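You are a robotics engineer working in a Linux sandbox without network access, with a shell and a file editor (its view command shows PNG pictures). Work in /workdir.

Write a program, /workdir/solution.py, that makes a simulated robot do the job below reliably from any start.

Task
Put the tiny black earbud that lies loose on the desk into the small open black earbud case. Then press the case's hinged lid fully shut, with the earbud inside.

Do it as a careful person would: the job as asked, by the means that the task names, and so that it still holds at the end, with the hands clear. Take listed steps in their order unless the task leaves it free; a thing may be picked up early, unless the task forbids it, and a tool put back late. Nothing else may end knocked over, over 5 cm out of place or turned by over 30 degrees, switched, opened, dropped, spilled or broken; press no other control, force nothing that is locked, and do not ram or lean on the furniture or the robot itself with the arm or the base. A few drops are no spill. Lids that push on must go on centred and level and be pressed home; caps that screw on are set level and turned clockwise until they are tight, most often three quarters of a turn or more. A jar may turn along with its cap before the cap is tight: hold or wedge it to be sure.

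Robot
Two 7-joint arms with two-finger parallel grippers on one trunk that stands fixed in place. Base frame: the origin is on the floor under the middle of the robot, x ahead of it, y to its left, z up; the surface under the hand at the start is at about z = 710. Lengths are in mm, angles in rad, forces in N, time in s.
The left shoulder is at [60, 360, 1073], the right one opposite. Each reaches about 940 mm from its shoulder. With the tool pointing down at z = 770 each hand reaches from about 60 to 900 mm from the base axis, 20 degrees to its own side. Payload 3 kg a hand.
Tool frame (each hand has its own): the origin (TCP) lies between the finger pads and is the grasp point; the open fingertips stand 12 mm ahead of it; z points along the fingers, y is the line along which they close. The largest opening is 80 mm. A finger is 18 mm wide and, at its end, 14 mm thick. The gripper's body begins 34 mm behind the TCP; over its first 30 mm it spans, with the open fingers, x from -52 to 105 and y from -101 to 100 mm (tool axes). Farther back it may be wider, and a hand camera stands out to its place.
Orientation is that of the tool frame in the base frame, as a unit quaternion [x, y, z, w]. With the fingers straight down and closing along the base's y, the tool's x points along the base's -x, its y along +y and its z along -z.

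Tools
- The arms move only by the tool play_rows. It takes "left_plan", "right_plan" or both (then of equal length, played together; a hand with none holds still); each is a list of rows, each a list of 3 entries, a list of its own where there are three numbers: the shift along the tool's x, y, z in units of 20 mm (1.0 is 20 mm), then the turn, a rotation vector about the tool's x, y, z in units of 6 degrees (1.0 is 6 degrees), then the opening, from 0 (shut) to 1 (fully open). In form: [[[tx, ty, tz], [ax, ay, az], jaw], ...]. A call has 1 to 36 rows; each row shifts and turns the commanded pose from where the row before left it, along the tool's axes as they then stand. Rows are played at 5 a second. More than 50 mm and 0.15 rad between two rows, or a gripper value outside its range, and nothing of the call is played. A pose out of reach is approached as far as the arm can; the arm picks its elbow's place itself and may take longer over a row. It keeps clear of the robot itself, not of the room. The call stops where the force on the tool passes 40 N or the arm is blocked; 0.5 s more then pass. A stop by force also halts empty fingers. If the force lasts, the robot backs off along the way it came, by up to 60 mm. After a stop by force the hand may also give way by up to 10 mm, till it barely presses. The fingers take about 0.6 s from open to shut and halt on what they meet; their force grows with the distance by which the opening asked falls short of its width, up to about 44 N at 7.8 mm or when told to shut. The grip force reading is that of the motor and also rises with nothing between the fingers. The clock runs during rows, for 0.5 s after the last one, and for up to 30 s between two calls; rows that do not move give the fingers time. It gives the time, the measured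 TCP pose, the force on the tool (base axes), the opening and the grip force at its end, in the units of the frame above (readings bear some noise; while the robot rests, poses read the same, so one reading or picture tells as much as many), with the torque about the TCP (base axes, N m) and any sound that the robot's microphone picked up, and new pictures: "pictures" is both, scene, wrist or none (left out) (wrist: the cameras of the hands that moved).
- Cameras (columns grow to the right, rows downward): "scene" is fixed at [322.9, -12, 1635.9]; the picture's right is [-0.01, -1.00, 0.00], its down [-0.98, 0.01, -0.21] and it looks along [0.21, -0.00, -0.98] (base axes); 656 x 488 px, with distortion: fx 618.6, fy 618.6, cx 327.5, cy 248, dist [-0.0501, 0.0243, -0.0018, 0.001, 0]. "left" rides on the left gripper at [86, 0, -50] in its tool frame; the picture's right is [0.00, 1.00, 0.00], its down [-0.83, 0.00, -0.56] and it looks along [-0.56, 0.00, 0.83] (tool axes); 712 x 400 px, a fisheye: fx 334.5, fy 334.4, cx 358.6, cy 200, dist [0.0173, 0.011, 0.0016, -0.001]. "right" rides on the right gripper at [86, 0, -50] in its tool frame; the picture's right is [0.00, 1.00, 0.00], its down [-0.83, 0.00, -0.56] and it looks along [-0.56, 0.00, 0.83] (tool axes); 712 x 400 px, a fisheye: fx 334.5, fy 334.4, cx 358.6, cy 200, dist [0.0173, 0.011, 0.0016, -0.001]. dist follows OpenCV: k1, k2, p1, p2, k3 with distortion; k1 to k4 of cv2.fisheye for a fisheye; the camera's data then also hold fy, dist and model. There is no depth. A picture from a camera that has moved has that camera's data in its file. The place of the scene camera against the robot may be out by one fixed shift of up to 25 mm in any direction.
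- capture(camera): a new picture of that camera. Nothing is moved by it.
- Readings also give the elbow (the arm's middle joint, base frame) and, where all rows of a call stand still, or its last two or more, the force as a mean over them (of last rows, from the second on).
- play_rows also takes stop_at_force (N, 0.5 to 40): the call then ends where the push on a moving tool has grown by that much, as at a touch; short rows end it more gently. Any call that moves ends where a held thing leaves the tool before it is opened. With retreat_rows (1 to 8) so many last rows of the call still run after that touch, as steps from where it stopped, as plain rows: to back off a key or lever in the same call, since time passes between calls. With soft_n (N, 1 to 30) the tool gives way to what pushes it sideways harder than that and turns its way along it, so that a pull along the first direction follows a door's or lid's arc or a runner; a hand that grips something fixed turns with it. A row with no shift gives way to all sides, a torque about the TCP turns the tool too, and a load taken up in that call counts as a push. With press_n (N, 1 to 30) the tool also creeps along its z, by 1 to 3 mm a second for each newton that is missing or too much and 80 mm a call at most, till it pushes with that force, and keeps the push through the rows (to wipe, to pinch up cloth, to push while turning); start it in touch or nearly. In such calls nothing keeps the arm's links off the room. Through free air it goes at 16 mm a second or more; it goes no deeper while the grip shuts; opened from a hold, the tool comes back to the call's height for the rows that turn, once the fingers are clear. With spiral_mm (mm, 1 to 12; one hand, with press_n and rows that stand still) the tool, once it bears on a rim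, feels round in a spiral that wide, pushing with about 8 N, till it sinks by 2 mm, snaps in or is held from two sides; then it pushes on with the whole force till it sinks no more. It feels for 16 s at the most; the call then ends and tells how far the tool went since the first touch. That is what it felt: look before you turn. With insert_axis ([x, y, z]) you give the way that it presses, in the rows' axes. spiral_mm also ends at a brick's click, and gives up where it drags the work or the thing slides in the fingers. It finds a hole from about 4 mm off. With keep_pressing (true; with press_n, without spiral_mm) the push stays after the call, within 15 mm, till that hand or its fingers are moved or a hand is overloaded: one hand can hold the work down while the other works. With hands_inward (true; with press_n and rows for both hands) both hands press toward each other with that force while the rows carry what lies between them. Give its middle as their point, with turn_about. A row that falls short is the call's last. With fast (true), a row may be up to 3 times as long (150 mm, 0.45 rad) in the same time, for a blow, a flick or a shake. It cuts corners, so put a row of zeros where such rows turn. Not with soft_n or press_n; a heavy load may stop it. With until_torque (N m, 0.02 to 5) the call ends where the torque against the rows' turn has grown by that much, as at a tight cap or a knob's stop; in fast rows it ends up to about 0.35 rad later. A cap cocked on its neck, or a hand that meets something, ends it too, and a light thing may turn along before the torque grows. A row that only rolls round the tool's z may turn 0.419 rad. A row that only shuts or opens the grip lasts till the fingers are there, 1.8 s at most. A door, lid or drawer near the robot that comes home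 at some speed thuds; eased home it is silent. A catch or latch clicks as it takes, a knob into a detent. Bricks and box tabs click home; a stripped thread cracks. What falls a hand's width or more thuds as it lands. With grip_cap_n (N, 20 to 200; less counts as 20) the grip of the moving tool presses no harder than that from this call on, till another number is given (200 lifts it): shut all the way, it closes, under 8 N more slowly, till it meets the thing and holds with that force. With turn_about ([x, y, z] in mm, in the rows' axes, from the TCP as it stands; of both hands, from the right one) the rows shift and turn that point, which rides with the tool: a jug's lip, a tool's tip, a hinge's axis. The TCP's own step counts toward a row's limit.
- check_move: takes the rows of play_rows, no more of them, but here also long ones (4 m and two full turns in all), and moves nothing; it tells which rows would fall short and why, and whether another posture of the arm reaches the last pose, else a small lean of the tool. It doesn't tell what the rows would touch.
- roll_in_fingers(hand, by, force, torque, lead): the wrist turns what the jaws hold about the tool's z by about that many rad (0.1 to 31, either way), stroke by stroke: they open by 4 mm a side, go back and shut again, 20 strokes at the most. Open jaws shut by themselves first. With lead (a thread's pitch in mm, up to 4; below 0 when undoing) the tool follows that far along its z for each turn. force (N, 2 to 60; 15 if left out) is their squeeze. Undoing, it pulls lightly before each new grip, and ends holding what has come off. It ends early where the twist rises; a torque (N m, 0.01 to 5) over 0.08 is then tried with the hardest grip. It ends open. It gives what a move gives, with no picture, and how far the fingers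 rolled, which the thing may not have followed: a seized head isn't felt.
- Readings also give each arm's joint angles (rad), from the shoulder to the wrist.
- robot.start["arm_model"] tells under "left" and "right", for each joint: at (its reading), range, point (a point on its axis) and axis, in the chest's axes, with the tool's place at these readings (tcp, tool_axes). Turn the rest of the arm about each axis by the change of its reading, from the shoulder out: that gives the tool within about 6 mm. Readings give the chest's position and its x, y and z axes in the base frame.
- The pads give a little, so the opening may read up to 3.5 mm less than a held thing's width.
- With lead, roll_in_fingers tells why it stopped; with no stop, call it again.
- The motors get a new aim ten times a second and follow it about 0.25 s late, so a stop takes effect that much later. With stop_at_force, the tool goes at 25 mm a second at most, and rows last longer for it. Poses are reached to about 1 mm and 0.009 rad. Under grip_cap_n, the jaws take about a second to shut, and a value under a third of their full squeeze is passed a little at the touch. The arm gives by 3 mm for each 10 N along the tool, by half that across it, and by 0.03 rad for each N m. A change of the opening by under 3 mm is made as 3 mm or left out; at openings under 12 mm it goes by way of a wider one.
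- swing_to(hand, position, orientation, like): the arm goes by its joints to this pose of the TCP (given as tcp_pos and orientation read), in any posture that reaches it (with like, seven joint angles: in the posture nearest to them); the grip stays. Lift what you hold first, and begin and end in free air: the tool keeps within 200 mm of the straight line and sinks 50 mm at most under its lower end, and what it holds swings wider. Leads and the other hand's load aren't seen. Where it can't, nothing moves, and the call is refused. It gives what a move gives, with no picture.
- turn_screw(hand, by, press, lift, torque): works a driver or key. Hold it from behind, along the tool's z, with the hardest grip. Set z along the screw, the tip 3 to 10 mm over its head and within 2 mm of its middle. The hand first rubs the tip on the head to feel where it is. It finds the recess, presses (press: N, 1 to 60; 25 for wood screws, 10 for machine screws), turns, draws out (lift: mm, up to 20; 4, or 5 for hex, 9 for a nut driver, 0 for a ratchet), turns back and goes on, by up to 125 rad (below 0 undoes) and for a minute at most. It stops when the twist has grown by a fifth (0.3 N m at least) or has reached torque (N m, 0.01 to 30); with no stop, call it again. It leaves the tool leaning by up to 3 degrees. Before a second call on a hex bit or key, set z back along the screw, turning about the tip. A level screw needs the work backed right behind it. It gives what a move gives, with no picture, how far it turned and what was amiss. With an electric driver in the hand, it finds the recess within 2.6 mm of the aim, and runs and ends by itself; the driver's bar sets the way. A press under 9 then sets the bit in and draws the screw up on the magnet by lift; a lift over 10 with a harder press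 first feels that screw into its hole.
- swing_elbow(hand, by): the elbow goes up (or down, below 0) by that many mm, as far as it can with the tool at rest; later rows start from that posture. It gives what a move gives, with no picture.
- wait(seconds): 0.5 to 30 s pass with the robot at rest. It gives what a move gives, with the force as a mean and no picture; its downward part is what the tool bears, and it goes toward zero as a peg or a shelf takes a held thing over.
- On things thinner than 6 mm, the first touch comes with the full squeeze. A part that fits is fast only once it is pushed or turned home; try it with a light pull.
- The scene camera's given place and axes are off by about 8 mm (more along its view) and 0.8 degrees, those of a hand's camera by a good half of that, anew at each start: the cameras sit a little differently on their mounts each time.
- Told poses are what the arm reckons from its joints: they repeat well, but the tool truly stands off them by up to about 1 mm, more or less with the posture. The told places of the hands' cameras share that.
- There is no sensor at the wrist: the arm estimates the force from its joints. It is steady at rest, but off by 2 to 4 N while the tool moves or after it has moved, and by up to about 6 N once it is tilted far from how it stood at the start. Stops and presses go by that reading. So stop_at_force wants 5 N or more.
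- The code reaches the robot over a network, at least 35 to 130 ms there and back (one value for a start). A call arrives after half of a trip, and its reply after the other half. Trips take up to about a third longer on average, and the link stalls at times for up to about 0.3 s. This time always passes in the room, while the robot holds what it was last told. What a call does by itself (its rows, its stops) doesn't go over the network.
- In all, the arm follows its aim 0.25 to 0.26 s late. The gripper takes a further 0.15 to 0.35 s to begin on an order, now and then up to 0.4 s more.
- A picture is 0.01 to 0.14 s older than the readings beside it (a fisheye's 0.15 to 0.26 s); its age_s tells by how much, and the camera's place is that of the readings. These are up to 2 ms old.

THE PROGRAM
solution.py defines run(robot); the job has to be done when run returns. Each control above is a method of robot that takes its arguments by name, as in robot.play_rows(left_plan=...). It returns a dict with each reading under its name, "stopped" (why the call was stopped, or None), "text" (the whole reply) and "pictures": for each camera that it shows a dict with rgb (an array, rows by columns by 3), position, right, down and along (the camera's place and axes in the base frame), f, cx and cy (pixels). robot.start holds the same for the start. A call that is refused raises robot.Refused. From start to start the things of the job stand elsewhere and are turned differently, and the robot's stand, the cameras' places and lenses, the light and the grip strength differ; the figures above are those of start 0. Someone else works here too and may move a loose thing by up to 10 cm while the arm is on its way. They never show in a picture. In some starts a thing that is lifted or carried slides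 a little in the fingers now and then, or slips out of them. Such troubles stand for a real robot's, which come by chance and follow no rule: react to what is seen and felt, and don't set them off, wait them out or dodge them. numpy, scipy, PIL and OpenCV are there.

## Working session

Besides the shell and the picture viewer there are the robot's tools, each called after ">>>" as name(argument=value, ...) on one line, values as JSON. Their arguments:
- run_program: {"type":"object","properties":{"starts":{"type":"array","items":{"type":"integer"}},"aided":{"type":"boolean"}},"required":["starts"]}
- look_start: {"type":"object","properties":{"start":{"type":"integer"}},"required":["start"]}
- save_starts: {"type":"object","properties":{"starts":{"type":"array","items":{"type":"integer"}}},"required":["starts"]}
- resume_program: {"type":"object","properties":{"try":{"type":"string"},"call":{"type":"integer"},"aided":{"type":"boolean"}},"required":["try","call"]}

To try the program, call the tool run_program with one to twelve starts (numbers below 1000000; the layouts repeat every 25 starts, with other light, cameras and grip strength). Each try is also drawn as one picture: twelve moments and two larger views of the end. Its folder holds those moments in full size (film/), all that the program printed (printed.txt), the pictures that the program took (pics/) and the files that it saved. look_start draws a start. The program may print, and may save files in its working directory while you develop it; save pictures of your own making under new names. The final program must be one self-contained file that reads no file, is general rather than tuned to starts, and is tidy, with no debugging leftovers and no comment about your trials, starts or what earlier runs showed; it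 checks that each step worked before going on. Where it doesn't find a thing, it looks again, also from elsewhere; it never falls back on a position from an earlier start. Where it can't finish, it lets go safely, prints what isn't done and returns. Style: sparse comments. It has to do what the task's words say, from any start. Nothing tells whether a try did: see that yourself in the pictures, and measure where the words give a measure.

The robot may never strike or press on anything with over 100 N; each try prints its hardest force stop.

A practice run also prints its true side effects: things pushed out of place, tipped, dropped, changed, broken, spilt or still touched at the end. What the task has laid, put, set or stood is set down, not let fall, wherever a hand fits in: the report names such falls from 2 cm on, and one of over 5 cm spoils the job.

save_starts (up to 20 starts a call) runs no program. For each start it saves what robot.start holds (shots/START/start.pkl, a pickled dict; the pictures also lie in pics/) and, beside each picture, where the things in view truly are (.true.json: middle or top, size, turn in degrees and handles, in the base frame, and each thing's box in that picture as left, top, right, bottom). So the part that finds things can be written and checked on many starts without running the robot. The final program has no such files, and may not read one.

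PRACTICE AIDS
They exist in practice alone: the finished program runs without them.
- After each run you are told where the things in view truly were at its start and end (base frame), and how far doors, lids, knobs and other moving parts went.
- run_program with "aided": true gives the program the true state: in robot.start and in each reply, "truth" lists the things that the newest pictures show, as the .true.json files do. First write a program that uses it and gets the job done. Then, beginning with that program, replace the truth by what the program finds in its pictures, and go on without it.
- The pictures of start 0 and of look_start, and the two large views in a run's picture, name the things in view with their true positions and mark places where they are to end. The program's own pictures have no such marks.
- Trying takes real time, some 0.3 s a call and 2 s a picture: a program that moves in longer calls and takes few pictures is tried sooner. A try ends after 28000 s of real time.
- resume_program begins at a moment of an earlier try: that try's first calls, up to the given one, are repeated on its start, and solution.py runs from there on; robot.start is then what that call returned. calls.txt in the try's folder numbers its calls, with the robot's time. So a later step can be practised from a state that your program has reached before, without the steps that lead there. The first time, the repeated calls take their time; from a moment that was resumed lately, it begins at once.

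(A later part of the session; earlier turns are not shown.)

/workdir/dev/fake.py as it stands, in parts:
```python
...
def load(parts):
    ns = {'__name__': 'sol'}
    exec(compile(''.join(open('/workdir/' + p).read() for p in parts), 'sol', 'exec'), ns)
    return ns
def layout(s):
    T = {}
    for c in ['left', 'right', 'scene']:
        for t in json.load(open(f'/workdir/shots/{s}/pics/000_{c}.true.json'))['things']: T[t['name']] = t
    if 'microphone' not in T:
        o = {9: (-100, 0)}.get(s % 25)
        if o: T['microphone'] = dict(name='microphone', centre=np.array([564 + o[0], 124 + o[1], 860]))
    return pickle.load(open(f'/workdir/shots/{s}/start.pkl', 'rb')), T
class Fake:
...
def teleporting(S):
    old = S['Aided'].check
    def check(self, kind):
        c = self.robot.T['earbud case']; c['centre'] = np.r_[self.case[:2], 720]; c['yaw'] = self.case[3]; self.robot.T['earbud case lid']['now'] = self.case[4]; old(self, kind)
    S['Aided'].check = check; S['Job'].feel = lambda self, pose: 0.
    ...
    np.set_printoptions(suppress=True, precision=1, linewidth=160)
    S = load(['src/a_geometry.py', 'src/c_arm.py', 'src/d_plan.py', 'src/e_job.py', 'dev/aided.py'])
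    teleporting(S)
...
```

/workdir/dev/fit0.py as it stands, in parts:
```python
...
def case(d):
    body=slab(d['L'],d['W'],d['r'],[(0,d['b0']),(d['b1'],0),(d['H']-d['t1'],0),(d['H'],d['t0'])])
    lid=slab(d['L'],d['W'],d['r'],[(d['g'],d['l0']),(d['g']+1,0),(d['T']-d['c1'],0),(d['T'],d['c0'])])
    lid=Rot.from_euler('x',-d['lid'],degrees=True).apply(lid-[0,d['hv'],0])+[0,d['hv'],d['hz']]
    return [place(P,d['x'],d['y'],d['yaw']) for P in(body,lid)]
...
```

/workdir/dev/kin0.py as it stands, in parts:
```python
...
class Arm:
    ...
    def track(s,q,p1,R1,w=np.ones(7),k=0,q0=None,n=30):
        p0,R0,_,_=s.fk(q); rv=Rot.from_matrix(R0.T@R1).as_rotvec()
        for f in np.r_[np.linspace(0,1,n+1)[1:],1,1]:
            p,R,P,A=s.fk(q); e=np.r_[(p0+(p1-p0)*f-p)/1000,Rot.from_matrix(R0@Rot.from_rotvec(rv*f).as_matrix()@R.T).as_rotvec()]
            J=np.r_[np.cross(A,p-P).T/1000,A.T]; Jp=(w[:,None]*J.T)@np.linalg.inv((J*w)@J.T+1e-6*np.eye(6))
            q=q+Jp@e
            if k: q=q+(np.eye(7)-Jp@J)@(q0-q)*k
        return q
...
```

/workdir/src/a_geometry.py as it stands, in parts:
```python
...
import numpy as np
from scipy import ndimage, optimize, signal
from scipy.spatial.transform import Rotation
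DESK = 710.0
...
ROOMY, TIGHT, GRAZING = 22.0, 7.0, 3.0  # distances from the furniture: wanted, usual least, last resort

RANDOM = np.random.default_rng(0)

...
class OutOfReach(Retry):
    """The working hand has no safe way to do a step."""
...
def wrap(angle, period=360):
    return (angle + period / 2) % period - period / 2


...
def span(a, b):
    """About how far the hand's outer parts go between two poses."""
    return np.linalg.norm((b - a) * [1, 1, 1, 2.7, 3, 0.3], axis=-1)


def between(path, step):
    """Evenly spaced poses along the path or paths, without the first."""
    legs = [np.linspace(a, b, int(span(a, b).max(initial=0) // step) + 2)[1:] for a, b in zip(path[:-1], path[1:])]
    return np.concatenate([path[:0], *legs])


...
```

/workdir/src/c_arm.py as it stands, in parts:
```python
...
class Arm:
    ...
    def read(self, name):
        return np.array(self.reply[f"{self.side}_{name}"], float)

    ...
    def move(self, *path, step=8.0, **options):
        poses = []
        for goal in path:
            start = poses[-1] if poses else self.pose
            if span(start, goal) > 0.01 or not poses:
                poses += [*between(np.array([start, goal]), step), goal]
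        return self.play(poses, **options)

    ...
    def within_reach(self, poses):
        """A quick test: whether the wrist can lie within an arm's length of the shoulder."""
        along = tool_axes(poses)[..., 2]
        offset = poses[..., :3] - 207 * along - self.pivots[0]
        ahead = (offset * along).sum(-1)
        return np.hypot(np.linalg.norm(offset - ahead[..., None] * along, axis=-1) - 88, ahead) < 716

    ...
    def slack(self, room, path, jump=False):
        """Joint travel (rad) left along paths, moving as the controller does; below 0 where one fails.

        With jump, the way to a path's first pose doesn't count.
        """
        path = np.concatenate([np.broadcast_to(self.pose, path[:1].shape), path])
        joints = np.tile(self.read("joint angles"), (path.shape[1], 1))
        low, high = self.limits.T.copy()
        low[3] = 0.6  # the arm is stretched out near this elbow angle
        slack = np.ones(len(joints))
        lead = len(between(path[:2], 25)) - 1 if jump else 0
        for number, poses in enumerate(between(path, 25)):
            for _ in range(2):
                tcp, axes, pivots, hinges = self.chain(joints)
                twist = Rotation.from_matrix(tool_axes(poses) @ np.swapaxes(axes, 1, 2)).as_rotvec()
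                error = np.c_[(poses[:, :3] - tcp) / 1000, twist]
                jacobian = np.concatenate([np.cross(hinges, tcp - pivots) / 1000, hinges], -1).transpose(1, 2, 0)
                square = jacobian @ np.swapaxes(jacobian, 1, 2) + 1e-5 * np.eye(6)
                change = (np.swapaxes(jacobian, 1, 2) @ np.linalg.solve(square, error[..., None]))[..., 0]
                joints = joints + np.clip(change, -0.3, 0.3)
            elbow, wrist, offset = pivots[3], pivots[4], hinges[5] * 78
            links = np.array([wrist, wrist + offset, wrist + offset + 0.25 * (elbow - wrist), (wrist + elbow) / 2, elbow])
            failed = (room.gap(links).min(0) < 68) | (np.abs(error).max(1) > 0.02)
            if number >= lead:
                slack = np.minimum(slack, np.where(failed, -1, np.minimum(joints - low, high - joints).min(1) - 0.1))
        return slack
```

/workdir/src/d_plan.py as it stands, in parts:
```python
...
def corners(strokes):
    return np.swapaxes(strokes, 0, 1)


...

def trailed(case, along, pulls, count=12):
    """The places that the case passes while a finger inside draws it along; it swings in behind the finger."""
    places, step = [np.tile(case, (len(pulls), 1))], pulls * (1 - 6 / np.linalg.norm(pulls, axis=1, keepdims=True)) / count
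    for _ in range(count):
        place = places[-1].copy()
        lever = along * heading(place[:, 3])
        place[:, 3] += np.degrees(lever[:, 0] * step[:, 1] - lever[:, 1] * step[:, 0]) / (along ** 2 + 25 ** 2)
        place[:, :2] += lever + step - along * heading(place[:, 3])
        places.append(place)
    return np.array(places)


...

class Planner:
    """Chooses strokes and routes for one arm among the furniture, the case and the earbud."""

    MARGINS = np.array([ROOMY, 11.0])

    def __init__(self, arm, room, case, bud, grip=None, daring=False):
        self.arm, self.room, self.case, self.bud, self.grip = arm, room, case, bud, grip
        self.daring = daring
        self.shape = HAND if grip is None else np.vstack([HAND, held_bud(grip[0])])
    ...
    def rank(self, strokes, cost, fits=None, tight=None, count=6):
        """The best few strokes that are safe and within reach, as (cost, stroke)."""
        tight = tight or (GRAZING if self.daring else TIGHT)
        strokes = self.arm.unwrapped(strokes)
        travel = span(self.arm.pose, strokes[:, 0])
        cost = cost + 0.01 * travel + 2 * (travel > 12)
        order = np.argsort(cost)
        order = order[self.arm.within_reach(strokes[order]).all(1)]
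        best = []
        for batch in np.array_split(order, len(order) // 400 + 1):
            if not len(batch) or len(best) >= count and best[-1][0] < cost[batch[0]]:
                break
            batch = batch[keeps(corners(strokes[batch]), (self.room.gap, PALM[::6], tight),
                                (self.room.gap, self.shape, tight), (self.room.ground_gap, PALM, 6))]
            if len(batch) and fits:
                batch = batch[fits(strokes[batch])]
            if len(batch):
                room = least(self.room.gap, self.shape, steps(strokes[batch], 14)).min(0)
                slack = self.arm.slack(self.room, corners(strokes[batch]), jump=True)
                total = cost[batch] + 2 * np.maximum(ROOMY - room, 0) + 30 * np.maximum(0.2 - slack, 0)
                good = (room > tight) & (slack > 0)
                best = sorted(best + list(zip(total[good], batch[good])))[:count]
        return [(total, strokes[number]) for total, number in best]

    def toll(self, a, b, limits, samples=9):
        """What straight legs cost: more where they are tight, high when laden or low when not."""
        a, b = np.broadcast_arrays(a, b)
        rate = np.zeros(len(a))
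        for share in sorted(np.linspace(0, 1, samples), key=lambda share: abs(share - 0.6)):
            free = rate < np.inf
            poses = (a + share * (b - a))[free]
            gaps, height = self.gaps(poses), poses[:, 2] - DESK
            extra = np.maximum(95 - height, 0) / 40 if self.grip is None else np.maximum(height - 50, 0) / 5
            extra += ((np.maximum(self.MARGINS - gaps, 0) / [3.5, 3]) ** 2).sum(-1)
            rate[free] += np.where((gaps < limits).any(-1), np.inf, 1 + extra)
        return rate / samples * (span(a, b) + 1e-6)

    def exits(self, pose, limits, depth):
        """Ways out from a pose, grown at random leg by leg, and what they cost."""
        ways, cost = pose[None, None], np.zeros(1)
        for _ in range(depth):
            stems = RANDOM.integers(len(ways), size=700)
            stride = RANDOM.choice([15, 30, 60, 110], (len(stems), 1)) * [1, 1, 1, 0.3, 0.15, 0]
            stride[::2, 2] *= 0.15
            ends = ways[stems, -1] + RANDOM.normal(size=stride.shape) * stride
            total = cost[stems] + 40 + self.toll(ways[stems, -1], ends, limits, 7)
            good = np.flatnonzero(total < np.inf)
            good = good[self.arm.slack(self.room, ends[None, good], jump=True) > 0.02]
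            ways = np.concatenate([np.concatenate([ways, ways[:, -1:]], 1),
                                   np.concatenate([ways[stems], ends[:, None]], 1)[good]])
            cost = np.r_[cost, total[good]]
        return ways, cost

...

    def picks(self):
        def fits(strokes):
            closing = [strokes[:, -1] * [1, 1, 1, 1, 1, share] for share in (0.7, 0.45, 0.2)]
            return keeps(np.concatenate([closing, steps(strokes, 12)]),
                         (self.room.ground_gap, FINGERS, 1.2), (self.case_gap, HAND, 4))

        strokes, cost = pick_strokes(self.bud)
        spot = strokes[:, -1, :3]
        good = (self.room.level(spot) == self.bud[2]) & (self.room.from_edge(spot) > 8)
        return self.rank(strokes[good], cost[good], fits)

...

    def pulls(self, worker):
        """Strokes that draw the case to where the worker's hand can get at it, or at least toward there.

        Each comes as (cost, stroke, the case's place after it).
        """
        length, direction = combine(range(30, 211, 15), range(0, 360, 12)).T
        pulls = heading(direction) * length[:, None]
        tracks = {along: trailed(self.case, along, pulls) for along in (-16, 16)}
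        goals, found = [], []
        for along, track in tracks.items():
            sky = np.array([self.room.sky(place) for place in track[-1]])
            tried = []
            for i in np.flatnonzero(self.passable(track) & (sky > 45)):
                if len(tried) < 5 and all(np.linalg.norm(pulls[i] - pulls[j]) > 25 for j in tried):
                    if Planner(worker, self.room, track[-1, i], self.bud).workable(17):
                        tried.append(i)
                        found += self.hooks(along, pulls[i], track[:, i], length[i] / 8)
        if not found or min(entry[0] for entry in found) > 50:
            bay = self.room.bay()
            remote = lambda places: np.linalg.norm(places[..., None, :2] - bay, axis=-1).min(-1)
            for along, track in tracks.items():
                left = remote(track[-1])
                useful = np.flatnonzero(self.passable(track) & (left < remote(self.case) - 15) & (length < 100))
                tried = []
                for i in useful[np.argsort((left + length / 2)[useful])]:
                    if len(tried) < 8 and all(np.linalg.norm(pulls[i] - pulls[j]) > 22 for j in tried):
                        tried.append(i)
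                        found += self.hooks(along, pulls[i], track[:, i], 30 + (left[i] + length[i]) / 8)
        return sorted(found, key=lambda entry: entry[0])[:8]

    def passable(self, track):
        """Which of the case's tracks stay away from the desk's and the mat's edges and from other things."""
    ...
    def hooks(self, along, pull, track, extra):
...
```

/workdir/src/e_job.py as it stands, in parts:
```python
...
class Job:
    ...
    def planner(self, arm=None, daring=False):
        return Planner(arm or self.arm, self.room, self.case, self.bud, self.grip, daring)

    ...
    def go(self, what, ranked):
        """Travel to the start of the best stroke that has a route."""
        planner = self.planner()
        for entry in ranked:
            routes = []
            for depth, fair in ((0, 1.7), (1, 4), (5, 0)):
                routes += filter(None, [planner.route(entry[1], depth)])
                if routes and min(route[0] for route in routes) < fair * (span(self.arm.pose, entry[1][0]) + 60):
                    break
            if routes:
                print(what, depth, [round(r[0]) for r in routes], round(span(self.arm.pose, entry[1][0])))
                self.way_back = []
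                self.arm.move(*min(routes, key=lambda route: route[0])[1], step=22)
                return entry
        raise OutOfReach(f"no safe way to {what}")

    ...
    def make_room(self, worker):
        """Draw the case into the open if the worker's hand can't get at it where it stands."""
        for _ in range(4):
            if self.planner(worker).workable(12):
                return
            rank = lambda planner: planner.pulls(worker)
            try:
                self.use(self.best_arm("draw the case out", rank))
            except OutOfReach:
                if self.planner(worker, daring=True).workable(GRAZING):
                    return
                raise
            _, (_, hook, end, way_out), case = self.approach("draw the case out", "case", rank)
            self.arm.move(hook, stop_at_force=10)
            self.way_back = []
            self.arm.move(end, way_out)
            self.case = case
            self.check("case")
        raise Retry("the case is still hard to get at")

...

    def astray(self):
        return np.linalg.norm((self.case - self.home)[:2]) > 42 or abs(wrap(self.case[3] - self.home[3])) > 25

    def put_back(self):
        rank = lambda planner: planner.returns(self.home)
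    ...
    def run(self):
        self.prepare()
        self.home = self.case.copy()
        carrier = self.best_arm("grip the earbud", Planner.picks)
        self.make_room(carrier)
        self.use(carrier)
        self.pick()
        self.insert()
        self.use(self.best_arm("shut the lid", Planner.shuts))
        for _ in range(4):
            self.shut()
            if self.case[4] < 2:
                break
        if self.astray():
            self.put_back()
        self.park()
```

```bash
cd /workdir; export OMP_NUM_THREADS=1 OPENBLAS_NUM_THREADS=1; python - <<'E'
def sub(path, a, b):
    s=open(path).read(); assert s.count(a)==1, (path,a,s.count(a)); open(path,'w').write(s.replace(a,b))
A,D,J='src/a_geometry.py','src/d_plan.py','src/e_job.py'
sub(D,"            stems = RANDOM.integers(len(ways), size=700)\n","""            crowd = (span(ways[:, None, -1], ways[:, -1]) < 45).sum(1)
            odds = 1 / crowd ** 1.5 / (cost + 400) ** 2
            stems = RANDOM.choice(len(ways), 700, p=odds / odds.sum())
""")
sub(J,"(5, 0)","(4, 6), (8, 0)")
E
(python dev/fake.py 23 7 > /tmp/a & python dev/fake.py 21 > /tmp/b; wait); cat /tmp/a /tmp/b | grep -v '^  \|^ \[\|0 \[0\] 0\|^look'
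```

```text
grip the earbud 4 [1954] 329
put the earbud in 8 [12887] 455
shut the lid 1 [361] 221
shut the lid 0 [56] 31
draw back 0 [647] 606
23 ok room 7.4 joint 0.18 rows 322 arms r fall 6 carry z 910 case moved [0. 0.] 0 t 39
grip the earbud 4 [2395, 2545] 478
put the earbud in 8 [6278, 9127] 563
shut the lid 1 [307] 168
shut the lid 0 [83] 44
draw back 0 [662] 616
7 ok room 3.6 joint 0.34 rows 302 arms r fall 1 carry z 828 case moved [0. 0.] 0 t 51
draw the case out 1 [982] 493
grip the earbud 4 [1055] 452
put the earbud in 8 [17359, 11138] 568
shut the lid 1 [1109] 335
shut the lid 0 [98] 53
draw back 1 [952] 764
21 no safe way to put the case back room 9.7 joint 0.19 rows 451 arms rl fall 11 carry z 875 case moved [34.2  1.6] 28 t 106
```

```bash
cd /workdir; export OMP_NUM_THREADS=1 OPENBLAS_NUM_THREADS=1; python - <<'E'
def sub(path, a, b):
    s=open(path).read(); assert s.count(a)==1, (path,a,s.count(a)); open(path,'w').write(s.replace(a,b))
A,C,D,J='src/a_geometry.py','src/c_arm.py','src/d_plan.py','src/e_job.py'
s=open(D).read()
i,j=s.index('    def toll(self'),s.index('    def picks(self')
s=s[:i]+'''    def rates(self, poses, limits):
        """What a mm of travel costs: more where it is tight, high when laden or low when not."""
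        gaps = np.concatenate([self.gaps(part) for part in np.array_split(poses, len(poses) // 200 + 1)])
        height = poses[:, 2] - DESK
        extra = np.maximum(95 - height, 0) / 40 if self.grip is None else np.maximum(height - 50, 0) / 5
        extra += ((np.maximum(self.MARGINS - gaps, 0) / [3.5, 3]) ** 2).sum(-1)
        return np.where((gaps < limits).any(-1), BARRED, 1 + extra)

    def straightened(self, path, limits):
        """The path without the corners that aren't worth their while."""
        i, j = np.triu_indices(len(path), 1)
        poses = np.linspace(path[i], path[j], 12)
        rate = self.rates(poses.reshape(-1, 6), limits).reshape(12, -1).mean(0)
        return path[cheapest(sparse.csr_array((25 + rate * span(path[i], path[j]), (i, j)), (len(path),) * 2))]

    def route(self, stroke, count):
        """A cheap free path to the stroke's start over so many random poses, as (cost, path), or None."""
        start, goal = self.arm.pose, stroke[0]
        limits = np.minimum(self.gaps(np.array([start, goal])).min(0) - 1, [TIGHT + 2, 5])
        share = RANDOM.uniform(-0.3, 1.3, (count, 1)).clip(0, 1)
        spread = RANDOM.choice([12, 25, 50, 100], (count, 1)) * [1, 1, 1 if self.grip is None else 0.3, 0.3, 0.12, 0]
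        nodes = start + share * (goal - start) + RANDOM.normal(size=(count, 6)) * spread
        nodes = np.vstack([start, nodes[self.arm.within_reach(nodes) & (nodes[:, 2] > DESK + 15)], goal])
        rate = self.rates(nodes, limits)
        nodes, rate = nodes[rate < BARRED], rate[rate < BARRED]
        length, near = spatial.KDTree(nodes * SPAN).query(nodes * SPAN, min(24, len(nodes)))
        rows = np.repeat(range(len(nodes)), near.shape[1])
        for _ in range(25 if count else 1):
            weights = (length * (rate[:, None] + rate[near])).ravel()
            chain = cheapest(sparse.csr_array((weights, (rows, near.ravel()))))
            if chain is None:
                break
            path = self.straightened(nodes[chain], limits)
            poses, whole = between(path, 6), np.concatenate([path[1:], stroke[1:]])
            rates, slack = self.rates(poses, limits), self.arm.slack(self.room, whole[:, None])[:, 0]
            faults = np.concatenate([poses[rates == BARRED], between([start, *whole], 25)[slack <= 0]])
            if not len(faults):
                return rates.mean() * span(path[:-1], path[1:]).sum(), path[1:]
            rate[span(nodes, faults[0]) < 50] *= 4
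        return None

'''+s[j:]
s=s.replace('''class Planner:''','''def cheapest(graph):
    """The nodes on the cheapest way from the first to the last, or None."""
    before = sparse.csgraph.dijkstra(graph, directed=False, indices=0, return_predecessors=True)[1]
    chain = [len(before) - 1]
    while chain[-1] > 0:
        chain.append(before[chain[-1]])
    return chain[::-1] if chain[-1] == 0 else None


class Planner:''')
s=s.replace("corners(strokes[batch]), jump=True)","corners(strokes[batch]), jump=True).min(0)")
open(D,'w').write(s)
sub(A,"from scipy import ndimage, optimize, signal","from scipy import ndimage, optimize, signal, sparse, spatial")
sub(A,"RANDOM = ","SPAN = np.array([1, 1, 1, 2.7, 3, 0.3])\nBARRED = 1e6\nRANDOM = ")
sub(A,"(b - a) * [1, 1, 1, 2.7, 3, 0.3]","(b - a) * SPAN")
sub(A,"return np.concatenate([path[:0], *legs])","return np.concatenate([np.asarray(path)[:0], *legs])")
sub(C,'''"""Joint travel (rad) left along paths,''','''"""Joint travel (rad) left at each step along paths,''')
sub(C,'''        slack = np.ones(len(joints))
''','''        slack = []
''')
sub(C,"        for number, poses in enumerate(between(path, 25)):","        for poses in between(path, 25):")
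sub(C,'''            if number >= lead:
                slack = np.minimum(slack, np.where(failed, -1, np.minimum(joints - low, high - joints).min(1) - 0.1))
        return slack''','''            slack.append(np.where(failed, -1, np.minimum(joints - low, high - joints).min(1) - 0.1))
        return np.array(slack[lead:])''')
s=open(J).read()
i,j=s.index('        planner = self.planner()\n        for entry'),s.index('        raise OutOfReach(f"no safe way to {what}")')
s=s[:i]+'''        planner = self.planner()
        for entry in ranked:
            length = span(self.arm.pose, entry[1][0])
            routes = [(0, entry[1][:1])] if length < 12 else []
            for count, fair in ((0, 0), (2500, 1.7), (25000, 4)):
                if not routes or min(route[0] for route in routes) > fair * (length + 60):
                    routes += filter(None, [planner.route(entry[1], count)])
            if routes:
                if length > 12: print(what, [(round(r[0]), len(r[1])) for r in routes], round(length))
                self.way_back = []
                self.arm.move(*min(routes, key=lambda route: route[0])[1], step=22)
                return entry
'''+s[j:]
open(J,'w').write(s)
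E
(python dev/fake.py 23 7 14 > /tmp/a & python dev/fake.py 21 15 > /tmp/b; wait); cat /tmp/a /tmp/b | grep -v '^  \|^ \[\|^look'
```

```text
grip the earbud [(792, 4)] 329
put the earbud in [(1229, 5)] 202
put the earbud in [(589, 2)] 498
shut the lid [(517, 1), (294, 2)] 221
shut the lid [(56, 1)] 31
draw back [(570, 1)] 558
23 ok room 7.4 joint 0.27 rows 306 arms r fall 6 carry z 758 case moved [0. 0.] 0 t 178
grip the earbud [(2029, 4)] 478
put the earbud in [(4051, 7)] 563
put the earbud in [(37, 1)] 37
shut the lid [(248, 3)] 168
shut the lid [(84, 1)] 44
draw back [(632, 1)] 616
7 ok room 3.6 joint 0.34 rows 305 arms r fall 1 carry z 761 case moved [0. 0.] 0 t 101
draw the case out [(422, 2)] 335
draw the case out [(78, 1)] 18
grip the earbud [(817, 6)] 249
14 no safe way to put the earbud in room 17.1 joint 0.15 rows 146 arms r fall 26 carry z 754 case moved [21.8 56. ] -49 t 221
draw the case out [(745, 3)] 471
draw the case out [(117, 1)] 28
grip the earbud [(772, 5)] 418
21 no safe way to put the earbud in room 14.8 joint 0.31 rows 159 arms r fall 26 carry z 754 case moved [-19.4   3.2] -20 t 112
grip the earbud [(341, 1)] 279
put the earbud in [(510, 4)] 250
shut the lid [(132, 2)] 70
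shut the lid [(378, 1)] 168
15 no safe way to draw back room 18.1 joint 0.22 rows 231 arms r fall 16 carry z 758 case moved [0. 0.] 0 t 174
```

```bash
cd /workdir/dev; export OMP_NUM_THREADS=1 OPENBLAS_NUM_THREADS=1; cat > t10.py <<'E'
from fake import *
np.set_printoptions(suppress=True, precision=1, linewidth=200)
src=''.join(open('/workdir/'+p).read() for p in ['src/a_geometry.py', 'src/c_arm.py', 'src/d_plan.py', 'src/e_job.py', 'dev/aided.py'])
src=src.replace("            rate[span(nodes, faults[0]) < 50] *= 4","            rate[span(nodes, faults[0]) < 50] *= 4\n            if _<3 or _==24: dbg(count, len(nodes), len(chain), len(path), (rates == BARRED).sum(), (slack<=0).sum(), faults[0], self.arm.read('joint angles'), start, goal)")
src=src.replace("            if chain is None:\n","            if chain is None:\n                dbg(count,'nochain',len(nodes),limits)\n")
src=src.replace("        for entry in ranked:\n","        dbg(what,len(ranked),round(time.process_time()))\n        for entry in ranked[:1]:\n")
S={'__name__':'s','dbg':print}; exec(src,S); S['print']=lambda *a:None; teleporting(S)
st,T=layout(int(sys.argv[1])); r=Fake(S,st,T); job=S['Aided'](r); job.run()
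E
(python t10.py 15 > /tmp/a 2>&1 & python t10.py 14 > /tmp/b 2>&1; wait); tail -n 22 /tmp/a | cut -c1-220; tail -n 25 /tmp/b | cut -c1-220
```

```text
0 2 2 2 6 0 [363.5 -85.  767.2  77.   -4.5  16.5] [ 0.8  0.4  0.   2.6  0.8  0.1 -1.4] [365.3 -80.5 758.5  82.   -6.   22. ] [358.1 -98.4 793.4  62.    0.    0. ]
shut the lid 6 25
shut the lid 6 26
shut the lid 6 26
draw back 6 26
0 2 2 2 0 2 [ 372.4 -180.9  857.7    1.5    0.    21.1] [ 1.4  0.4 -0.6  2.6  0.8  0.3  0.1] [366.1 -88.4 778.3   2.    0.    0. ] [ 390. -440. 1080.   -0.    0.   80.]
2500 2226 26 2 0 2 [ 372.4 -180.9  857.7    1.5    0.    21.1] [ 1.4  0.4 -0.6  2.6  0.8  0.3  0.1] [366.1 -88.4 778.3   2.    0.    0. ] [ 390. -440. 1080.   -0.    0.   80.]
2500 2226 23 2 0 2 [ 372.4 -180.9  857.7    1.5    0.    21.1] [ 1.4  0.4 -0.6  2.6  0.8  0.3  0.1] [366.1 -88.4 778.3   2.    0.    0. ] [ 390. -440. 1080.   -0.    0.   80.]
2500 2226 23 2 0 2 [ 372.4 -180.9  857.7    1.5    0.    21.1] [ 1.4  0.4 -0.6  2.6  0.8  0.3  0.1] [366.1 -88.4 778.3   2.    0.    0. ] [ 390. -440. 1080.   -0.    0.   80.]
2500 2226 23 2 0 2 [ 372.4 -180.9  857.7    1.5    0.    21.1] [ 1.4  0.4 -0.6  2.6  0.8  0.3  0.1] [366.1 -88.4 778.3   2.    0.    0. ] [ 390. -440. 1080.   -0.    0.   80.]
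25000 22185 48 2 0 2 [ 372.4 -180.9  857.7    1.5    0.    21.1] [ 1.4  0.4 -0.6  2.6  0.8  0.3  0.1] [366.1 -88.4 778.3   2.    0.    0. ] [ 390. -440. 1080.   -0.    0.   80.]
25000 22185 37 2 0 2 [ 372.4 -180.9  857.7    1.5    0.    21.1] [ 1.4  0.4 -0.6  2.6  0.8  0.3  0.1] [366.1 -88.4 778.3   2.    0.    0. ] [ 390. -440. 1080.   -0.    0.   80.]
25000 22185 37 2 0 2 [ 372.4 -180.9  857.7    1.5    0.    21.1] [ 1.4  0.4 -0.6  2.6  0.8  0.3  0.1] [366.1 -88.4 778.3   2.    0.    0. ] [ 390. -440. 1080.   -0.    0.   80.]
25000 22185 37 2 0 2 [ 372.4 -180.9  857.7    1.5    0.    21.1] [ 1.4  0.4 -0.6  2.6  0.8  0.3  0.1] [366.1 -88.4 778.3   2.    0.    0. ] [ 390. -440. 1080.   -0.    0.   80.]
Traceback (most recent call last):
  File "/workdir/dev/t10.py", line 8, in <module>
    st,T=layout(int(sys.argv[1])); r=Fake(S,st,T); job=S['Aided'](r); job.run()
                                                                      ~~~~~~~^^
  File "<string>", line 920, in run
  File "<string>", line 790, in park
  File "<string>", line 786, in go
s.OutOfReach: no safe way to draw back
0 2 2 2 0 2 [410.3 -61.6 751.4  -9.  -24.   80. ] [ 1.   0.5 -0.3  2.5 -0.6  0.   1.5] [396.8 -49.4 750.6  -9.  -12.   80. ] [417.1 -67.7 751.8  -9.  -30.   80. ]
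draw the case out 6 26
grip the earbud 6 26
0 2 2 2 28 0 [ 377.4 -102.6  752.    -8.6  -26.2   75.6] [ 1.8  0.9 -1.   2.7 -0.6 -0.4  1.8] [ 403.2 -110.5  751.8   -9.   -30.    80. ] [202.  -49.  753.5  -6.    0.   46. ]
2500 844 11 5 0 8 [ 307.1 -128.3  812.     6.9  -20.3   63.9] [ 1.8  0.9 -1.   2.7 -0.6 -0.4  1.8] [ 403.2 -110.5  751.8   -9.   -30.    80. ] [202.  -49.  753.5  -6.    0.   46. ]
2500 844 11 5 0 12 [ 298.1 -140.8  818.5    1.6  -11.9   63.7] [ 1.8  0.9 -1.   2.7 -0.6 -0.4  1.8] [ 403.2 -110.5  751.8   -9.   -30.    80. ] [202.  -49.  753.5  -6.    0.   46. ]
2500 844 11 5 0 10 [ 316.  -146.7  816.   -20.1  -19.1   67.9] [ 1.8  0.9 -1.   2.7 -0.6 -0.4  1.8] [ 403.2 -110.5  751.8   -9.   -30.    80. ] [202.  -49.  753.5  -6.    0.   46. ]
2500 844 11 4 0 6 [ 280.4 -128.1  806.4   -8.1   -9.8   60.3] [ 1.8  0.9 -1.   2.7 -0.6 -0.4  1.8] [ 403.2 -110.5  751.8   -9.   -30.    80. ] [202.  -49.  753.5  -6.    0.   46. ]
25000 8399 20 6 0 7 [ 314.5 -121.2  834.9    9.2  -25.5   63.3] [ 1.8  0.9 -1.   2.7 -0.6 -0.4  1.8] [ 403.2 -110.5  751.8   -9.   -30.    80. ] [202.  -49.  753.5  -6.    0.   46. ]
25000 8399 21 5 0 14 [ 319.  -135.9  828.   -13.   -18.6   59.4] [ 1.8  0.9 -1.   2.7 -0.6 -0.4  1.8] [ 403.2 -110.5  751.8   -9.   -30.    80. ] [202.  -49.  753.5  -6.    0.   46. ]
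25000 8399 20 6 0 10 [ 329.  -108.   867.4   -1.4  -19.8   62.7] [ 1.8  0.9 -1.   2.7 -0.6 -0.4  1.8] [ 403.2 -110.5  751.8   -9.   -30.    80. ] [202.  -49.  753.5  -6.    0.   46. ]
grip the earbud 6 33
put the earbud in 6 33
0 2 2 2 25 0 [237.2 -48.4 753.8  -4.5  -1.   17. ] [ 1.3  0.3 -0.   2.8  0.6  0.   0.8] [202.  -49.  753.5  -6.    0.   17. ] [407.1 -45.7 755.3   2.7  -6.   17. ]
put the earbud in 6 34
put the earbud in 6 34
shut the lid 6 35
0 2 2 2 5 0 [413.4 -62.1 771.6   0.7 -13.2  45.2] [ 0.9  0.5 -0.1  2.5  0.   0.1  0.5] [406.2 -46.4 755.3  12.7  -6.   22. ] [424.1 -85.7 795.9 -17.3 -24.   80. ]
shut the lid 6 36
shut the lid 6 37
shut the lid 6 37
put the case back 6 41
put the case back 6 42
draw back 6 42
0 2 2 2 7 0 [419.5 -48.3 769.4  40.1  -5.9  80. ] [ 0.7  0.5  0.   2.5 -0.1  0.1  0.1] [420.2 -39.2 762.1  41.   -6.   80. ] [ 390. -440. 1080.    0.    0.   80.]
```

```bash
cd /workdir; export OMP_NUM_THREADS=1 OPENBLAS_NUM_THREADS=1; python - <<'E'
def sub(path, a, b):
    s=open(path).read(); assert s.count(a)==1, (path,a,s.count(a)); open(path,'w').write(s.replace(a,b))
A,C,D,J='src/a_geometry.py','src/c_arm.py','src/d_plan.py','src/e_job.py'
sub(D,"def straightened(self, path, limits):","def straightened(self, path, limits, faults):")
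sub(D,'''        poses = np.linspace(path[i], path[j], 12)
        rate = self.rates(poses.reshape(-1, 6), limits).reshape(12, -1).mean(0)
''','''        near = (j - i < 3) | (i % 2 + j % 2 == 0) | (i == 0) | (j == len(path) - 1)
        i, j = i[near], j[near]
        poses = np.linspace(path[i], path[j], 12).reshape(-1, 6)
        rate = (self.rates(poses, limits) * shunned(poses, faults)).reshape(12, -1).mean(0)
''')
s=open(D).read()
i,j=s.index('        for _ in range(25 if count'),s.index('    def picks(self')
s=s[:i]+'''        faults = np.zeros((0, 6))
        for _ in range(12 if count else 1):
            weight = rate * shunned(nodes, faults)
            chain = cheapest(sparse.csr_array(((length * (weight[:, None] + weight[near])).ravel(), (rows, near.ravel()))))
            if chain is None:
                break
            path = self.straightened(nodes[chain], limits, faults)
            poses, whole = between(path, 6), np.concatenate([path[1:], stroke[1:]])
            rates, slack = self.rates(poses, limits), self.arm.slack(self.room, whole[:, None])[:, 0]
            bad = np.concatenate([poses[rates == BARRED], between([start, *whole], 25)[slack <= 0]])
            if not len(bad):
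                return rates.mean() * span(path[:-1], path[1:]).sum(), path[1:]
            faults = np.vstack([faults, bad[len(bad) // 2]])
        return None

'''+s[j:]
s=s.replace('''class Planner:''','''def shunned(poses, faults):
    return 5.0 ** (span(poses[:, None], faults) < 55).sum(1)


class Planner:''')
open(D,'w').write(s)
sub(C,'''            for _ in range(2):
                tcp, axes, pivots, hinges = self.chain(joints)
''','''            for sweep in range(5):
                tcp, axes, pivots, hinges = self.chain(joints)
''')
sub(C,'''                joints = joints + np.clip(change, -0.3, 0.3)
''','''                joints = joints + change / np.maximum(np.abs(change).max(1, keepdims=True) / 0.3, 1)
                if sweep and np.mean(np.abs(error).max(1) < 0.02) > 0.9:
                    break
''')
E
sed -i 's/            rate\[span(nodes, faults\[0\]) < 50\] \*= 4/            faults = np.vstack([faults, bad[len(bad) \/\/ 2]])/g; s/faults\[0\], self/faults[-1], self/' dev/t10.py
(python dev/fake.py 23 14 > /tmp/a & python dev/fake.py 21 15 > /tmp/b; wait); cat /tmp/a /tmp/b | grep -v '^  \|^ \[\|^look'
```

```text
grip the earbud [(792, 4)] 329
put the earbud in [(1245, 7)] 455
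shut the lid [(517, 1), (302, 2)] 221
shut the lid [(56, 1)] 31
draw back [(620, 1)] 606
23 ok room 7.4 joint 0.19 rows 295 arms r fall 6 carry z 761 case moved [0. 0.] 0 t 20
draw the case out [(422, 2)] 335
grip the earbud [(879, 7)] 215
put the earbud in [(683, 7)] 226
shut the lid [(1071, 7)] 438
shut the lid [(94, 1)] 48
draw back [(944, 4)] 733
14 ok room 8.2 joint 0.10 rows 362 arms r fall 19 carry z 761 case moved [-1.2 21.5] -16 t 24
draw the case out [(745, 3)] 471
draw the case out [(117, 1)] 28
grip the earbud [(757, 6)] 418
21 no safe way to put the earbud in room 14.8 joint 0.31 rows 161 arms r fall 26 carry z 754 case moved [-19.4   3.2] -20 t 56
grip the earbud [(341, 1)] 279
put the earbud in [(455, 8)] 250
shut the lid [(139, 2)] 70
shut the lid [(378, 1)] 168
draw back [(476, 1)] 465
15 ok room 18.1 joint 0.17 rows 259 arms r fall 16 carry z 760 case moved [0. 0.] 0 t 17
```

```bash
cd /workdir/dev; export OMP_NUM_THREADS=1 OPENBLAS_NUM_THREADS=1; sed -i 's/ranked\[:1\]/ranked[:3]/; s/_==24/_==11/' t10.py; python t10.py 21 2>&1 | tail -n 32 | cut -c1-230
```

```text
2500 1065 13 3 32 0 [377.5  38.9 750.7 189.6  -1.7  17. ] [ 0.3  0.4  0.3  2.6 -0.7  0.2  0. ] [363.  -70.  753.5  72.    0.   17. ] [470.8  98.5 754.5 185.    0.   17. ]
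25000 10346 29 4 18 0 [446.3  49.3 753.8 162.1   0.3  17. ] [ 0.3  0.4  0.3  2.6 -0.7  0.2  0. ] [363.  -70.  753.5  72.    0.   17. ] [470.8  98.5 754.5 185.    0.   17. ]
25000 10346 29 3 19 0 [432.1   6.7 750.5 184.1  -5.5  17. ] [ 0.3  0.4  0.3  2.6 -0.7  0.2  0. ] [363.  -70.  753.5  72.    0.   17. ] [470.8  98.5 754.5 185.    0.   17. ]
25000 10346 29 5 21 0 [447.2 -16.4 752.2 203.2   0.4  17. ] [ 0.3  0.4  0.3  2.6 -0.7  0.2  0. ] [363.  -70.  753.5  72.    0.   17. ] [470.8  98.5 754.5 185.    0.   17. ]
25000 10346 29 4 18 0 [446.3  49.3 753.8 162.1   0.3  17. ] [ 0.3  0.4  0.3  2.6 -0.7  0.2  0. ] [363.  -70.  753.5  72.    0.   17. ] [470.8  98.5 754.5 185.    0.   17. ]
0 2 2 2 24 0 [437.6  48.6 754.8 151.6   4.2  17. ] [ 0.3  0.4  0.3  2.6 -0.7  0.2  0. ] [363.  -70.  753.5  72.    0.   17. ] [468.8  98.3 755.3 185.    6.   17. ]
2500 969 14 4 17 0 [444.4  50.1 754.1 161.3   2.8  17. ] [ 0.3  0.4  0.3  2.6 -0.7  0.2  0. ] [363.  -70.  753.5  72.    0.   17. ] [468.8  98.3 755.3 185.    6.   17. ]
2500 969 14 5 19 0 [438.1   3.1 750.4 190.8   0.1  17. ] [ 0.3  0.4  0.3  2.6 -0.7  0.2  0. ] [363.  -70.  753.5  72.    0.   17. ] [468.8  98.3 755.3 185.    6.   17. ]
2500 969 14 4 31 0 [428.8  31.2 757.8 205.4   4.8  17. ] [ 0.3  0.4  0.3  2.6 -0.7  0.2  0. ] [363.  -70.  753.5  72.    0.   17. ] [468.8  98.3 755.3 185.    6.   17. ]
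2500 969 14 4 21 0 [434.4  17.7 752.7 185.7   1.8  17. ] [ 0.3  0.4  0.3  2.6 -0.7  0.2  0. ] [363.  -70.  753.5  72.    0.   17. ] [468.8  98.3 755.3 185.    6.   17. ]
25000 9746 43 4 17 0 [442.6  53.9 753.7 161.6   4.   17. ] [ 0.3  0.4  0.3  2.6 -0.7  0.2  0. ] [363.  -70.  753.5  72.    0.   17. ] [468.8  98.3 755.3 185.    6.   17. ]
25000 9746 43 12 34 0 [520.5 122.4 759.3 122.8   9.3  17. ] [ 0.3  0.4  0.3  2.6 -0.7  0.2  0. ] [363.  -70.  753.5  72.    0.   17. ] [468.8  98.3 755.3 185.    6.   17. ]
25000 9746 21 4 22 0 [430.1  67.2 758.1 144.8  -9.   17. ] [ 0.3  0.4  0.3  2.6 -0.7  0.2  0. ] [363.  -70.  753.5  72.    0.   17. ] [468.8  98.3 755.3 185.    6.   17. ]
25000 9746 21 9 47 0 [513.5  93.3 784.8  61.9  11.7  17. ] [ 0.3  0.4  0.3  2.6 -0.7  0.2  0. ] [363.  -70.  753.5  72.    0.   17. ] [468.8  98.3 755.3 185.    6.   17. ]
0 2 2 2 21 0 [434.3  54.4 754.2 150.3   0.   17. ] [ 0.3  0.4  0.3  2.6 -0.7  0.2  0. ] [363.  -70.  753.5  72.    0.   17. ] [465.7 109.3 754.5 185.    0.   17. ]
2500 1025 12 4 15 0 [439.4  51.8 755.7 161.9   1.9  17. ] [ 0.3  0.4  0.3  2.6 -0.7  0.2  0. ] [363.  -70.  753.5  72.    0.   17. ] [465.7 109.3 754.5 185.    0.   17. ]
2500 1025 12 5 26 0 [394.8  39.5 753.1 194.8   5.4  17. ] [ 0.3  0.4  0.3  2.6 -0.7  0.2  0. ] [363.  -70.  753.5  72.    0.   17. ] [465.7 109.3 754.5 185.    0.   17. ]
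2500 1025 12 3 17 0 [442.1  58.3 756.2 156.7  -0.6  17. ] [ 0.3  0.4  0.3  2.6 -0.7  0.2  0. ] [363.  -70.  753.5  72.    0.   17. ] [465.7 109.3 754.5 185.    0.   17. ]
2500 1025 12 4 35 0 [366.2  17.4 750.9 167.    5.4  17. ] [ 0.3  0.4  0.3  2.6 -0.7  0.2  0. ] [363.  -70.  753.5  72.    0.   17. ] [465.7 109.3 754.5 185.    0.   17. ]
25000 10306 20 4 17 0 [446.9  63.1 758.1 154.9   0.9  17. ] [ 0.3  0.4  0.3  2.6 -0.7  0.2  0. ] [363.  -70.  753.5  72.    0.   17. ] [465.7 109.3 754.5 185.    0.   17. ]
25000 10306 20 6 31 0 [472.1  85.5 776.2 130.5  -0.2  17. ] [ 0.3  0.4  0.3  2.6 -0.7  0.2  0. ] [363.  -70.  753.5  72.    0.   17. ] [465.7 109.3 754.5 185.    0.   17. ]
25000 10306 20 9 40 0 [490.8  90.2 758.2  66.4  -6.9  17. ] [ 0.3  0.4  0.3  2.6 -0.7  0.2  0. ] [363.  -70.  753.5  72.    0.   17. ] [465.7 109.3 754.5 185.    0.   17. ]
25000 10306 20 4 17 0 [446.9  63.1 758.1 154.9   0.9  17. ] [ 0.3  0.4  0.3  2.6 -0.7  0.2  0. ] [363.  -70.  753.5  72.    0.   17. ] [465.7 109.3 754.5 185.    0.   17. ]
Traceback (most recent call last):
  File "/workdir/dev/t10.py", line 8, in <module>
    st,T=layout(int(sys.argv[1])); r=Fake(S,st,T); job=S['Aided'](r); job.run()
                                                                      ~~~~~~~^^
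  File "<string>", line 921, in run
  File "<string>", line 860, in insert
  File "<string>", line 823, in approach
  File "<string>", line 795, in go
s.OutOfReach: no safe way to put the earbud in
```

```bash
cd /workdir; export OMP_NUM_THREADS=1 OPENBLAS_NUM_THREADS=1; python - <<'E'
D='src/d_plan.py'
s=open(D).read()
i,j=s.index('    def straightened(self'),s.index('    def picks(self')
s=s[:i]+'''    def tolls(self, a, b, limits, faults):
        """What straight legs cost."""
        poses = np.linspace(a, b, 12).reshape(-1, 6)
        return span(a, b) * (self.rates(poses, limits) * shunned(poses, faults)).reshape(12, -1).mean(0)

    def scatter(self, start, goal, count):
        """Random poses round the straight way, between the start and the goal."""
        share = RANDOM.uniform(-0.3, 1.3, (count, 1)).clip(0, 1)
        spread = RANDOM.choice([12, 25, 50, 100], (count, 1)) * [1, 1, 1, 0.3, 0.12, 0]
        spread[::2, 2] *= 1.3 if self.grip is None else 0.15
        poses = start + share * (goal - start) + RANDOM.normal(size=(count, 6)) * spread
        return np.vstack([start, poses[self.arm.within_reach(poses) & (poses[:, 2] > DESK + 15)], goal])

    def route(self, stroke, count):
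        """A cheap free path to the stroke's start over so many random poses, as (cost, path), or None."""
        start, goal, faults = self.arm.pose, stroke[0], np.zeros((0, 6))
        limits = np.minimum(self.gaps(np.array([start, goal])).min(0) - 1, [TIGHT + 2, 5])
        nodes = self.scatter(start, goal, count)
        rate = self.rates(nodes, limits)
        nodes, rate = nodes[rate < BARRED], rate[rate < BARRED]
        length, near = spatial.KDTree(nodes * SPAN).query(nodes * SPAN, min(20, len(nodes)))
        graph = sparse.csr_array(((length * (1 + length / 60) * (rate[:, None] + rate[near]) / 2).ravel(),
                                  (np.repeat(range(len(nodes)), near.shape[1]), near.ravel())))
        graph = graph.maximum(graph.T)
        for _ in range(150):
            chain = cheapest(graph)
            if chain is None or len(faults) > min(count, 6):
                return None
            a, b = chain[:-1], chain[1:]
            barred = self.tolls(nodes[a], nodes[b], limits, faults[:0]) > BARRED / 12
            if barred.any():
                graph[a[barred], b[barred]] = np.inf
                continue
            i, j = np.triu_indices(len(chain), 1)
            i, j = np.array([i, j])[:, (j - i < 3) | (i % 2 + j % 2 == 0) | (j == len(chain) - 1)]
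            shortcuts = 25 + self.tolls(nodes[chain[i]], nodes[chain[j]], limits, faults)
            path = nodes[chain[cheapest(sparse.csr_array((shortcuts, (i, j)), (len(chain),) * 2))]]
            poses, whole = between(path, 6), np.concatenate([path[1:], stroke[1:]])
            rates, slack = self.rates(poses, limits - 1), self.arm.slack(self.room, whole[:, None])[:, 0]
            bad = np.concatenate([poses[rates == BARRED], between([start, *whole], 25)[slack <= 0]])
            if not len(bad):
                return rates.mean() * span(path[:-1], path[1:]).sum(), path[1:]
            faults = np.vstack([faults, bad[len(bad) // 2]])
            graph.data *= shunned(nodes, faults[-1:])[graph.indices]
        return None

'''+s[j:]
s=s.replace("sparse.csgraph.dijkstra(graph, directed=False, indices=0","sparse.csgraph.dijkstra(graph, indices=0").replace("return chain[::-1] if chain[-1] == 0","return np.array(chain[::-1]) if chain[-1] == 0")
open(D,'w').write(s)
E
(python dev/fake.py 23 14 7 > /tmp/a 2>&1 & python dev/fake.py 21 15 > /tmp/b 2>&1; wait); cat /tmp/a /tmp/b | grep -v '^  \|^ \[\|^look'
```

```text
grip the earbud [(1529, 5)] 329
put the earbud in [(1623, 10)] 455
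shut the lid [(517, 1), (318, 2)] 221
shut the lid [(56, 1)] 31
draw back [(620, 1)] 606
23 ok room 7.4 joint 0.19 rows 293 arms r fall 6 carry z 761 case moved [0. 0.] 0 t 17
draw the case out [(420, 2)] 335
draw the case out [(78, 1)] 18
grip the earbud [(1317, 5), (1008, 8)] 249
put the earbud in [(6040, 8), (5147, 7)] 542
shut the lid [(155, 2)] 92
shut the lid [(63, 1)] 33
put the case back [(205, 1)] 82
draw back [(2051, 5)] 775
14 ok room 7.9 joint 0.10 rows 414 arms r fall 2 carry z 840 case moved [  7.  -12.1] -10 t 46
grip the earbud [(3192, 3), (2329, 5)] 478
put the earbud in [(5338, 7), (4277, 8)] 563
shut the lid [(266, 2)] 168
shut the lid [(84, 1)] 44
draw back [(632, 1)] 616
7 ok room 3.2 joint 0.34 rows 303 arms r fall 1 carry z 757 case moved [0. 0.] 0 t 22
draw the case out [(604, 3)] 471
grip the earbud [(781, 5)] 432
put the earbud in [(13381, 9), (8466, 8)] 568
shut the lid [(818, 5)] 335
shut the lid [(99, 1)] 53
draw back [(903, 4)] 764
21 no safe way to put the case back room 12.8 joint 0.19 rows 446 arms rl fall 11 carry z 881 case moved [34.2  1.6] 28 t 99
grip the earbud [(341, 1)] 279
put the earbud in [(529, 5)] 250
shut the lid [(147, 2)] 70
shut the lid [(378, 1)] 168
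draw back [(491, 1)] 479
15 ok room 18.1 joint 0.18 rows 253 arms r fall 16 carry z 760 case moved [0. 0.] 0 t 12
```

```bash
cd /workdir; export OMP_NUM_THREADS=1 OPENBLAS_NUM_THREADS=1; python - <<'E'
def sub(path, a, b):
    s=open(path).read(); assert s.count(a)==1, (path,a,s.count(a)); open(path,'w').write(s.replace(a,b))
A,C,D,J='src/a_geometry.py','src/c_arm.py','src/d_plan.py','src/e_job.py'
sub(D,"cost = cost + 0.01 * travel + 2 * (travel > 12)","cost = cost + (0.01 if self.grip is None else 0.03) * travel + 2 * (travel > 12)")
sub(D,"def pulls(self, worker):","def pulls(self, worker, home):")
sub(D,'''            for i in np.flatnonzero(self.passable(track) & (sky > 45)):
''','''            extra = length / 8 + 15 * (stray(track[-1], home) > 0.72)
            useful = np.flatnonzero(self.passable(track) & (sky > 45))
            for i in useful[np.argsort(extra[useful])]:
''')
sub(D,"found += self.hooks(along, pulls[i], track[:, i], length[i] / 8)","found += self.hooks(along, pulls[i], track[:, i], extra[i])")
sub(D,"min(entry[0] for entry in found) > 50","min(entry[0] for entry in found) > 65")
sub(D,"30 + (left[i] + length[i]) / 8","45 + (left[i] + length[i]) / 8")
sub(D,"        goals, found = [], []\n","        found = []\n")
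sub(D,"def trailed(",'''def stray(places, home):
    """How far out of place a thing is; 1 is the most that it may be."""
    return np.maximum(np.linalg.norm(places[..., :2] - home[:2], axis=-1) / 50, np.abs(wrap(places[..., 3] - home[3])) / 30)


def trailed(''')
sub(J,"planner.pulls(worker)","planner.pulls(worker, self.home)")
sub(J,'''    def astray(self):
        return np.linalg.norm((self.case - self.home)[:2]) > 42 or abs(wrap(self.case[3] - self.home[3])) > 25

''','')
sub(J,"if self.astray():","if stray(self.case, self.home) > 0.86:")
E
(python dev/fake.py -q $(seq 0 2 24) > /tmp/a 2>&1 & python dev/fake.py -q $(seq 1 2 24) > /tmp/b 2>&1; wait); sort -n /tmp/a /tmp/b
```

```text
0 ok room 19.3 joint 0.35 rows 264 arms r fall 11 carry z 761 case moved [0. 0.] 0 t 8
1 ok room 12.8 joint 0.17 rows 388 arms r fall 17 carry z 759 case moved [-35.   0.] -19 t 58
2 ok room 10.6 joint 0.22 rows 298 arms r fall 23 carry z 764 case moved [0. 0.] 0 t 12
3 ok room 16.6 joint 0.25 rows 281 arms r fall 22 carry z 758 case moved [0. 0.] 0 t 6
4 ok room 12.5 joint 0.20 rows 258 arms r fall 19 carry z 759 case moved [0. 0.] 0 t 8
5 ok room 8.2 joint 0.28 rows 391 arms rlr fall 26 carry z 788 case moved [0. 0.] 0 t 18
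6 ok room 22.9 joint 0.25 rows 244 arms r fall 4 carry z 757 case moved [0. 0.] 0 t 5
7 ok room 3.6 joint 0.28 rows 273 arms r fall 4 carry z 757 case moved [0. 0.] 0 t 19
8 ok room 15.5 joint 0.32 rows 335 arms r fall 20 carry z 757 case moved [ 21.8 -27.4] 0 t 53
9 ok room 20.3 joint 0.20 rows 273 arms r fall 14 carry z 761 case moved [0. 0.] 0 t 10
10 ok room 21.9 joint 0.22 rows 243 arms r fall 3 carry z 756 case moved [0. 0.] 0 t 6
11 ok room 18.7 joint 0.16 rows 389 arms r fall 4 carry z 757 case moved [-31.5 -15.2] 10 t 54
12 ok room 17.1 joint 0.30 rows 239 arms r fall 10 carry z 756 case moved [0. 0.] 0 t 7
13 ok room 20.5 joint 0.23 rows 262 arms r fall 2 carry z 758 case moved [0. 0.] 0 t 5
14 ok room 13.8 joint 0.19 rows 351 arms r fall 11 carry z 756 case moved [ -2.9 -20.1] -19 t 23
15 ok room 18.1 joint 0.17 rows 257 arms r fall 16 carry z 760 case moved [0. 0.] 0 t 13
16 ok room 17.1 joint 0.24 rows 380 arms r fall 4 carry z 761 case moved [-35.   0.] -10 t 48
17 ok room 13.5 joint 0.15 rows 283 arms r fall 17 carry z 759 case moved [0. 0.] 0 t 9
18 ok room 16.4 joint 0.24 rows 405 arms r fall 4 carry z 758 case moved [  8.  -24.7] 10 t 35
19 ok room 15.9 joint 0.26 rows 256 arms r fall 16 carry z 758 case moved [0. 0.] 0 t 6
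20 ok room 16.2 joint 0.23 rows 305 arms r fall 22 carry z 758 case moved [ -3.3 -17.2] 24 t 22
21 neither hand can put the case back room 10.7 joint 0.34 rows 290 arms r fall 11 carry z 856 case moved [-21.8 -18.3] -39 t 36
22 ok room 21.1 joint 0.18 rows 348 arms r fall 2 carry z 759 case moved [-21.8 -27.4] 0 t 46
23 ok room 7.4 joint 0.17 rows 289 arms r fall 6 carry z 773 case moved [0. 0.] 0 t 11
24 ok room 24.1 joint 0.28 rows 243 arms r fall 2 carry z 757 case moved [0. 0.] 0 t 6
```

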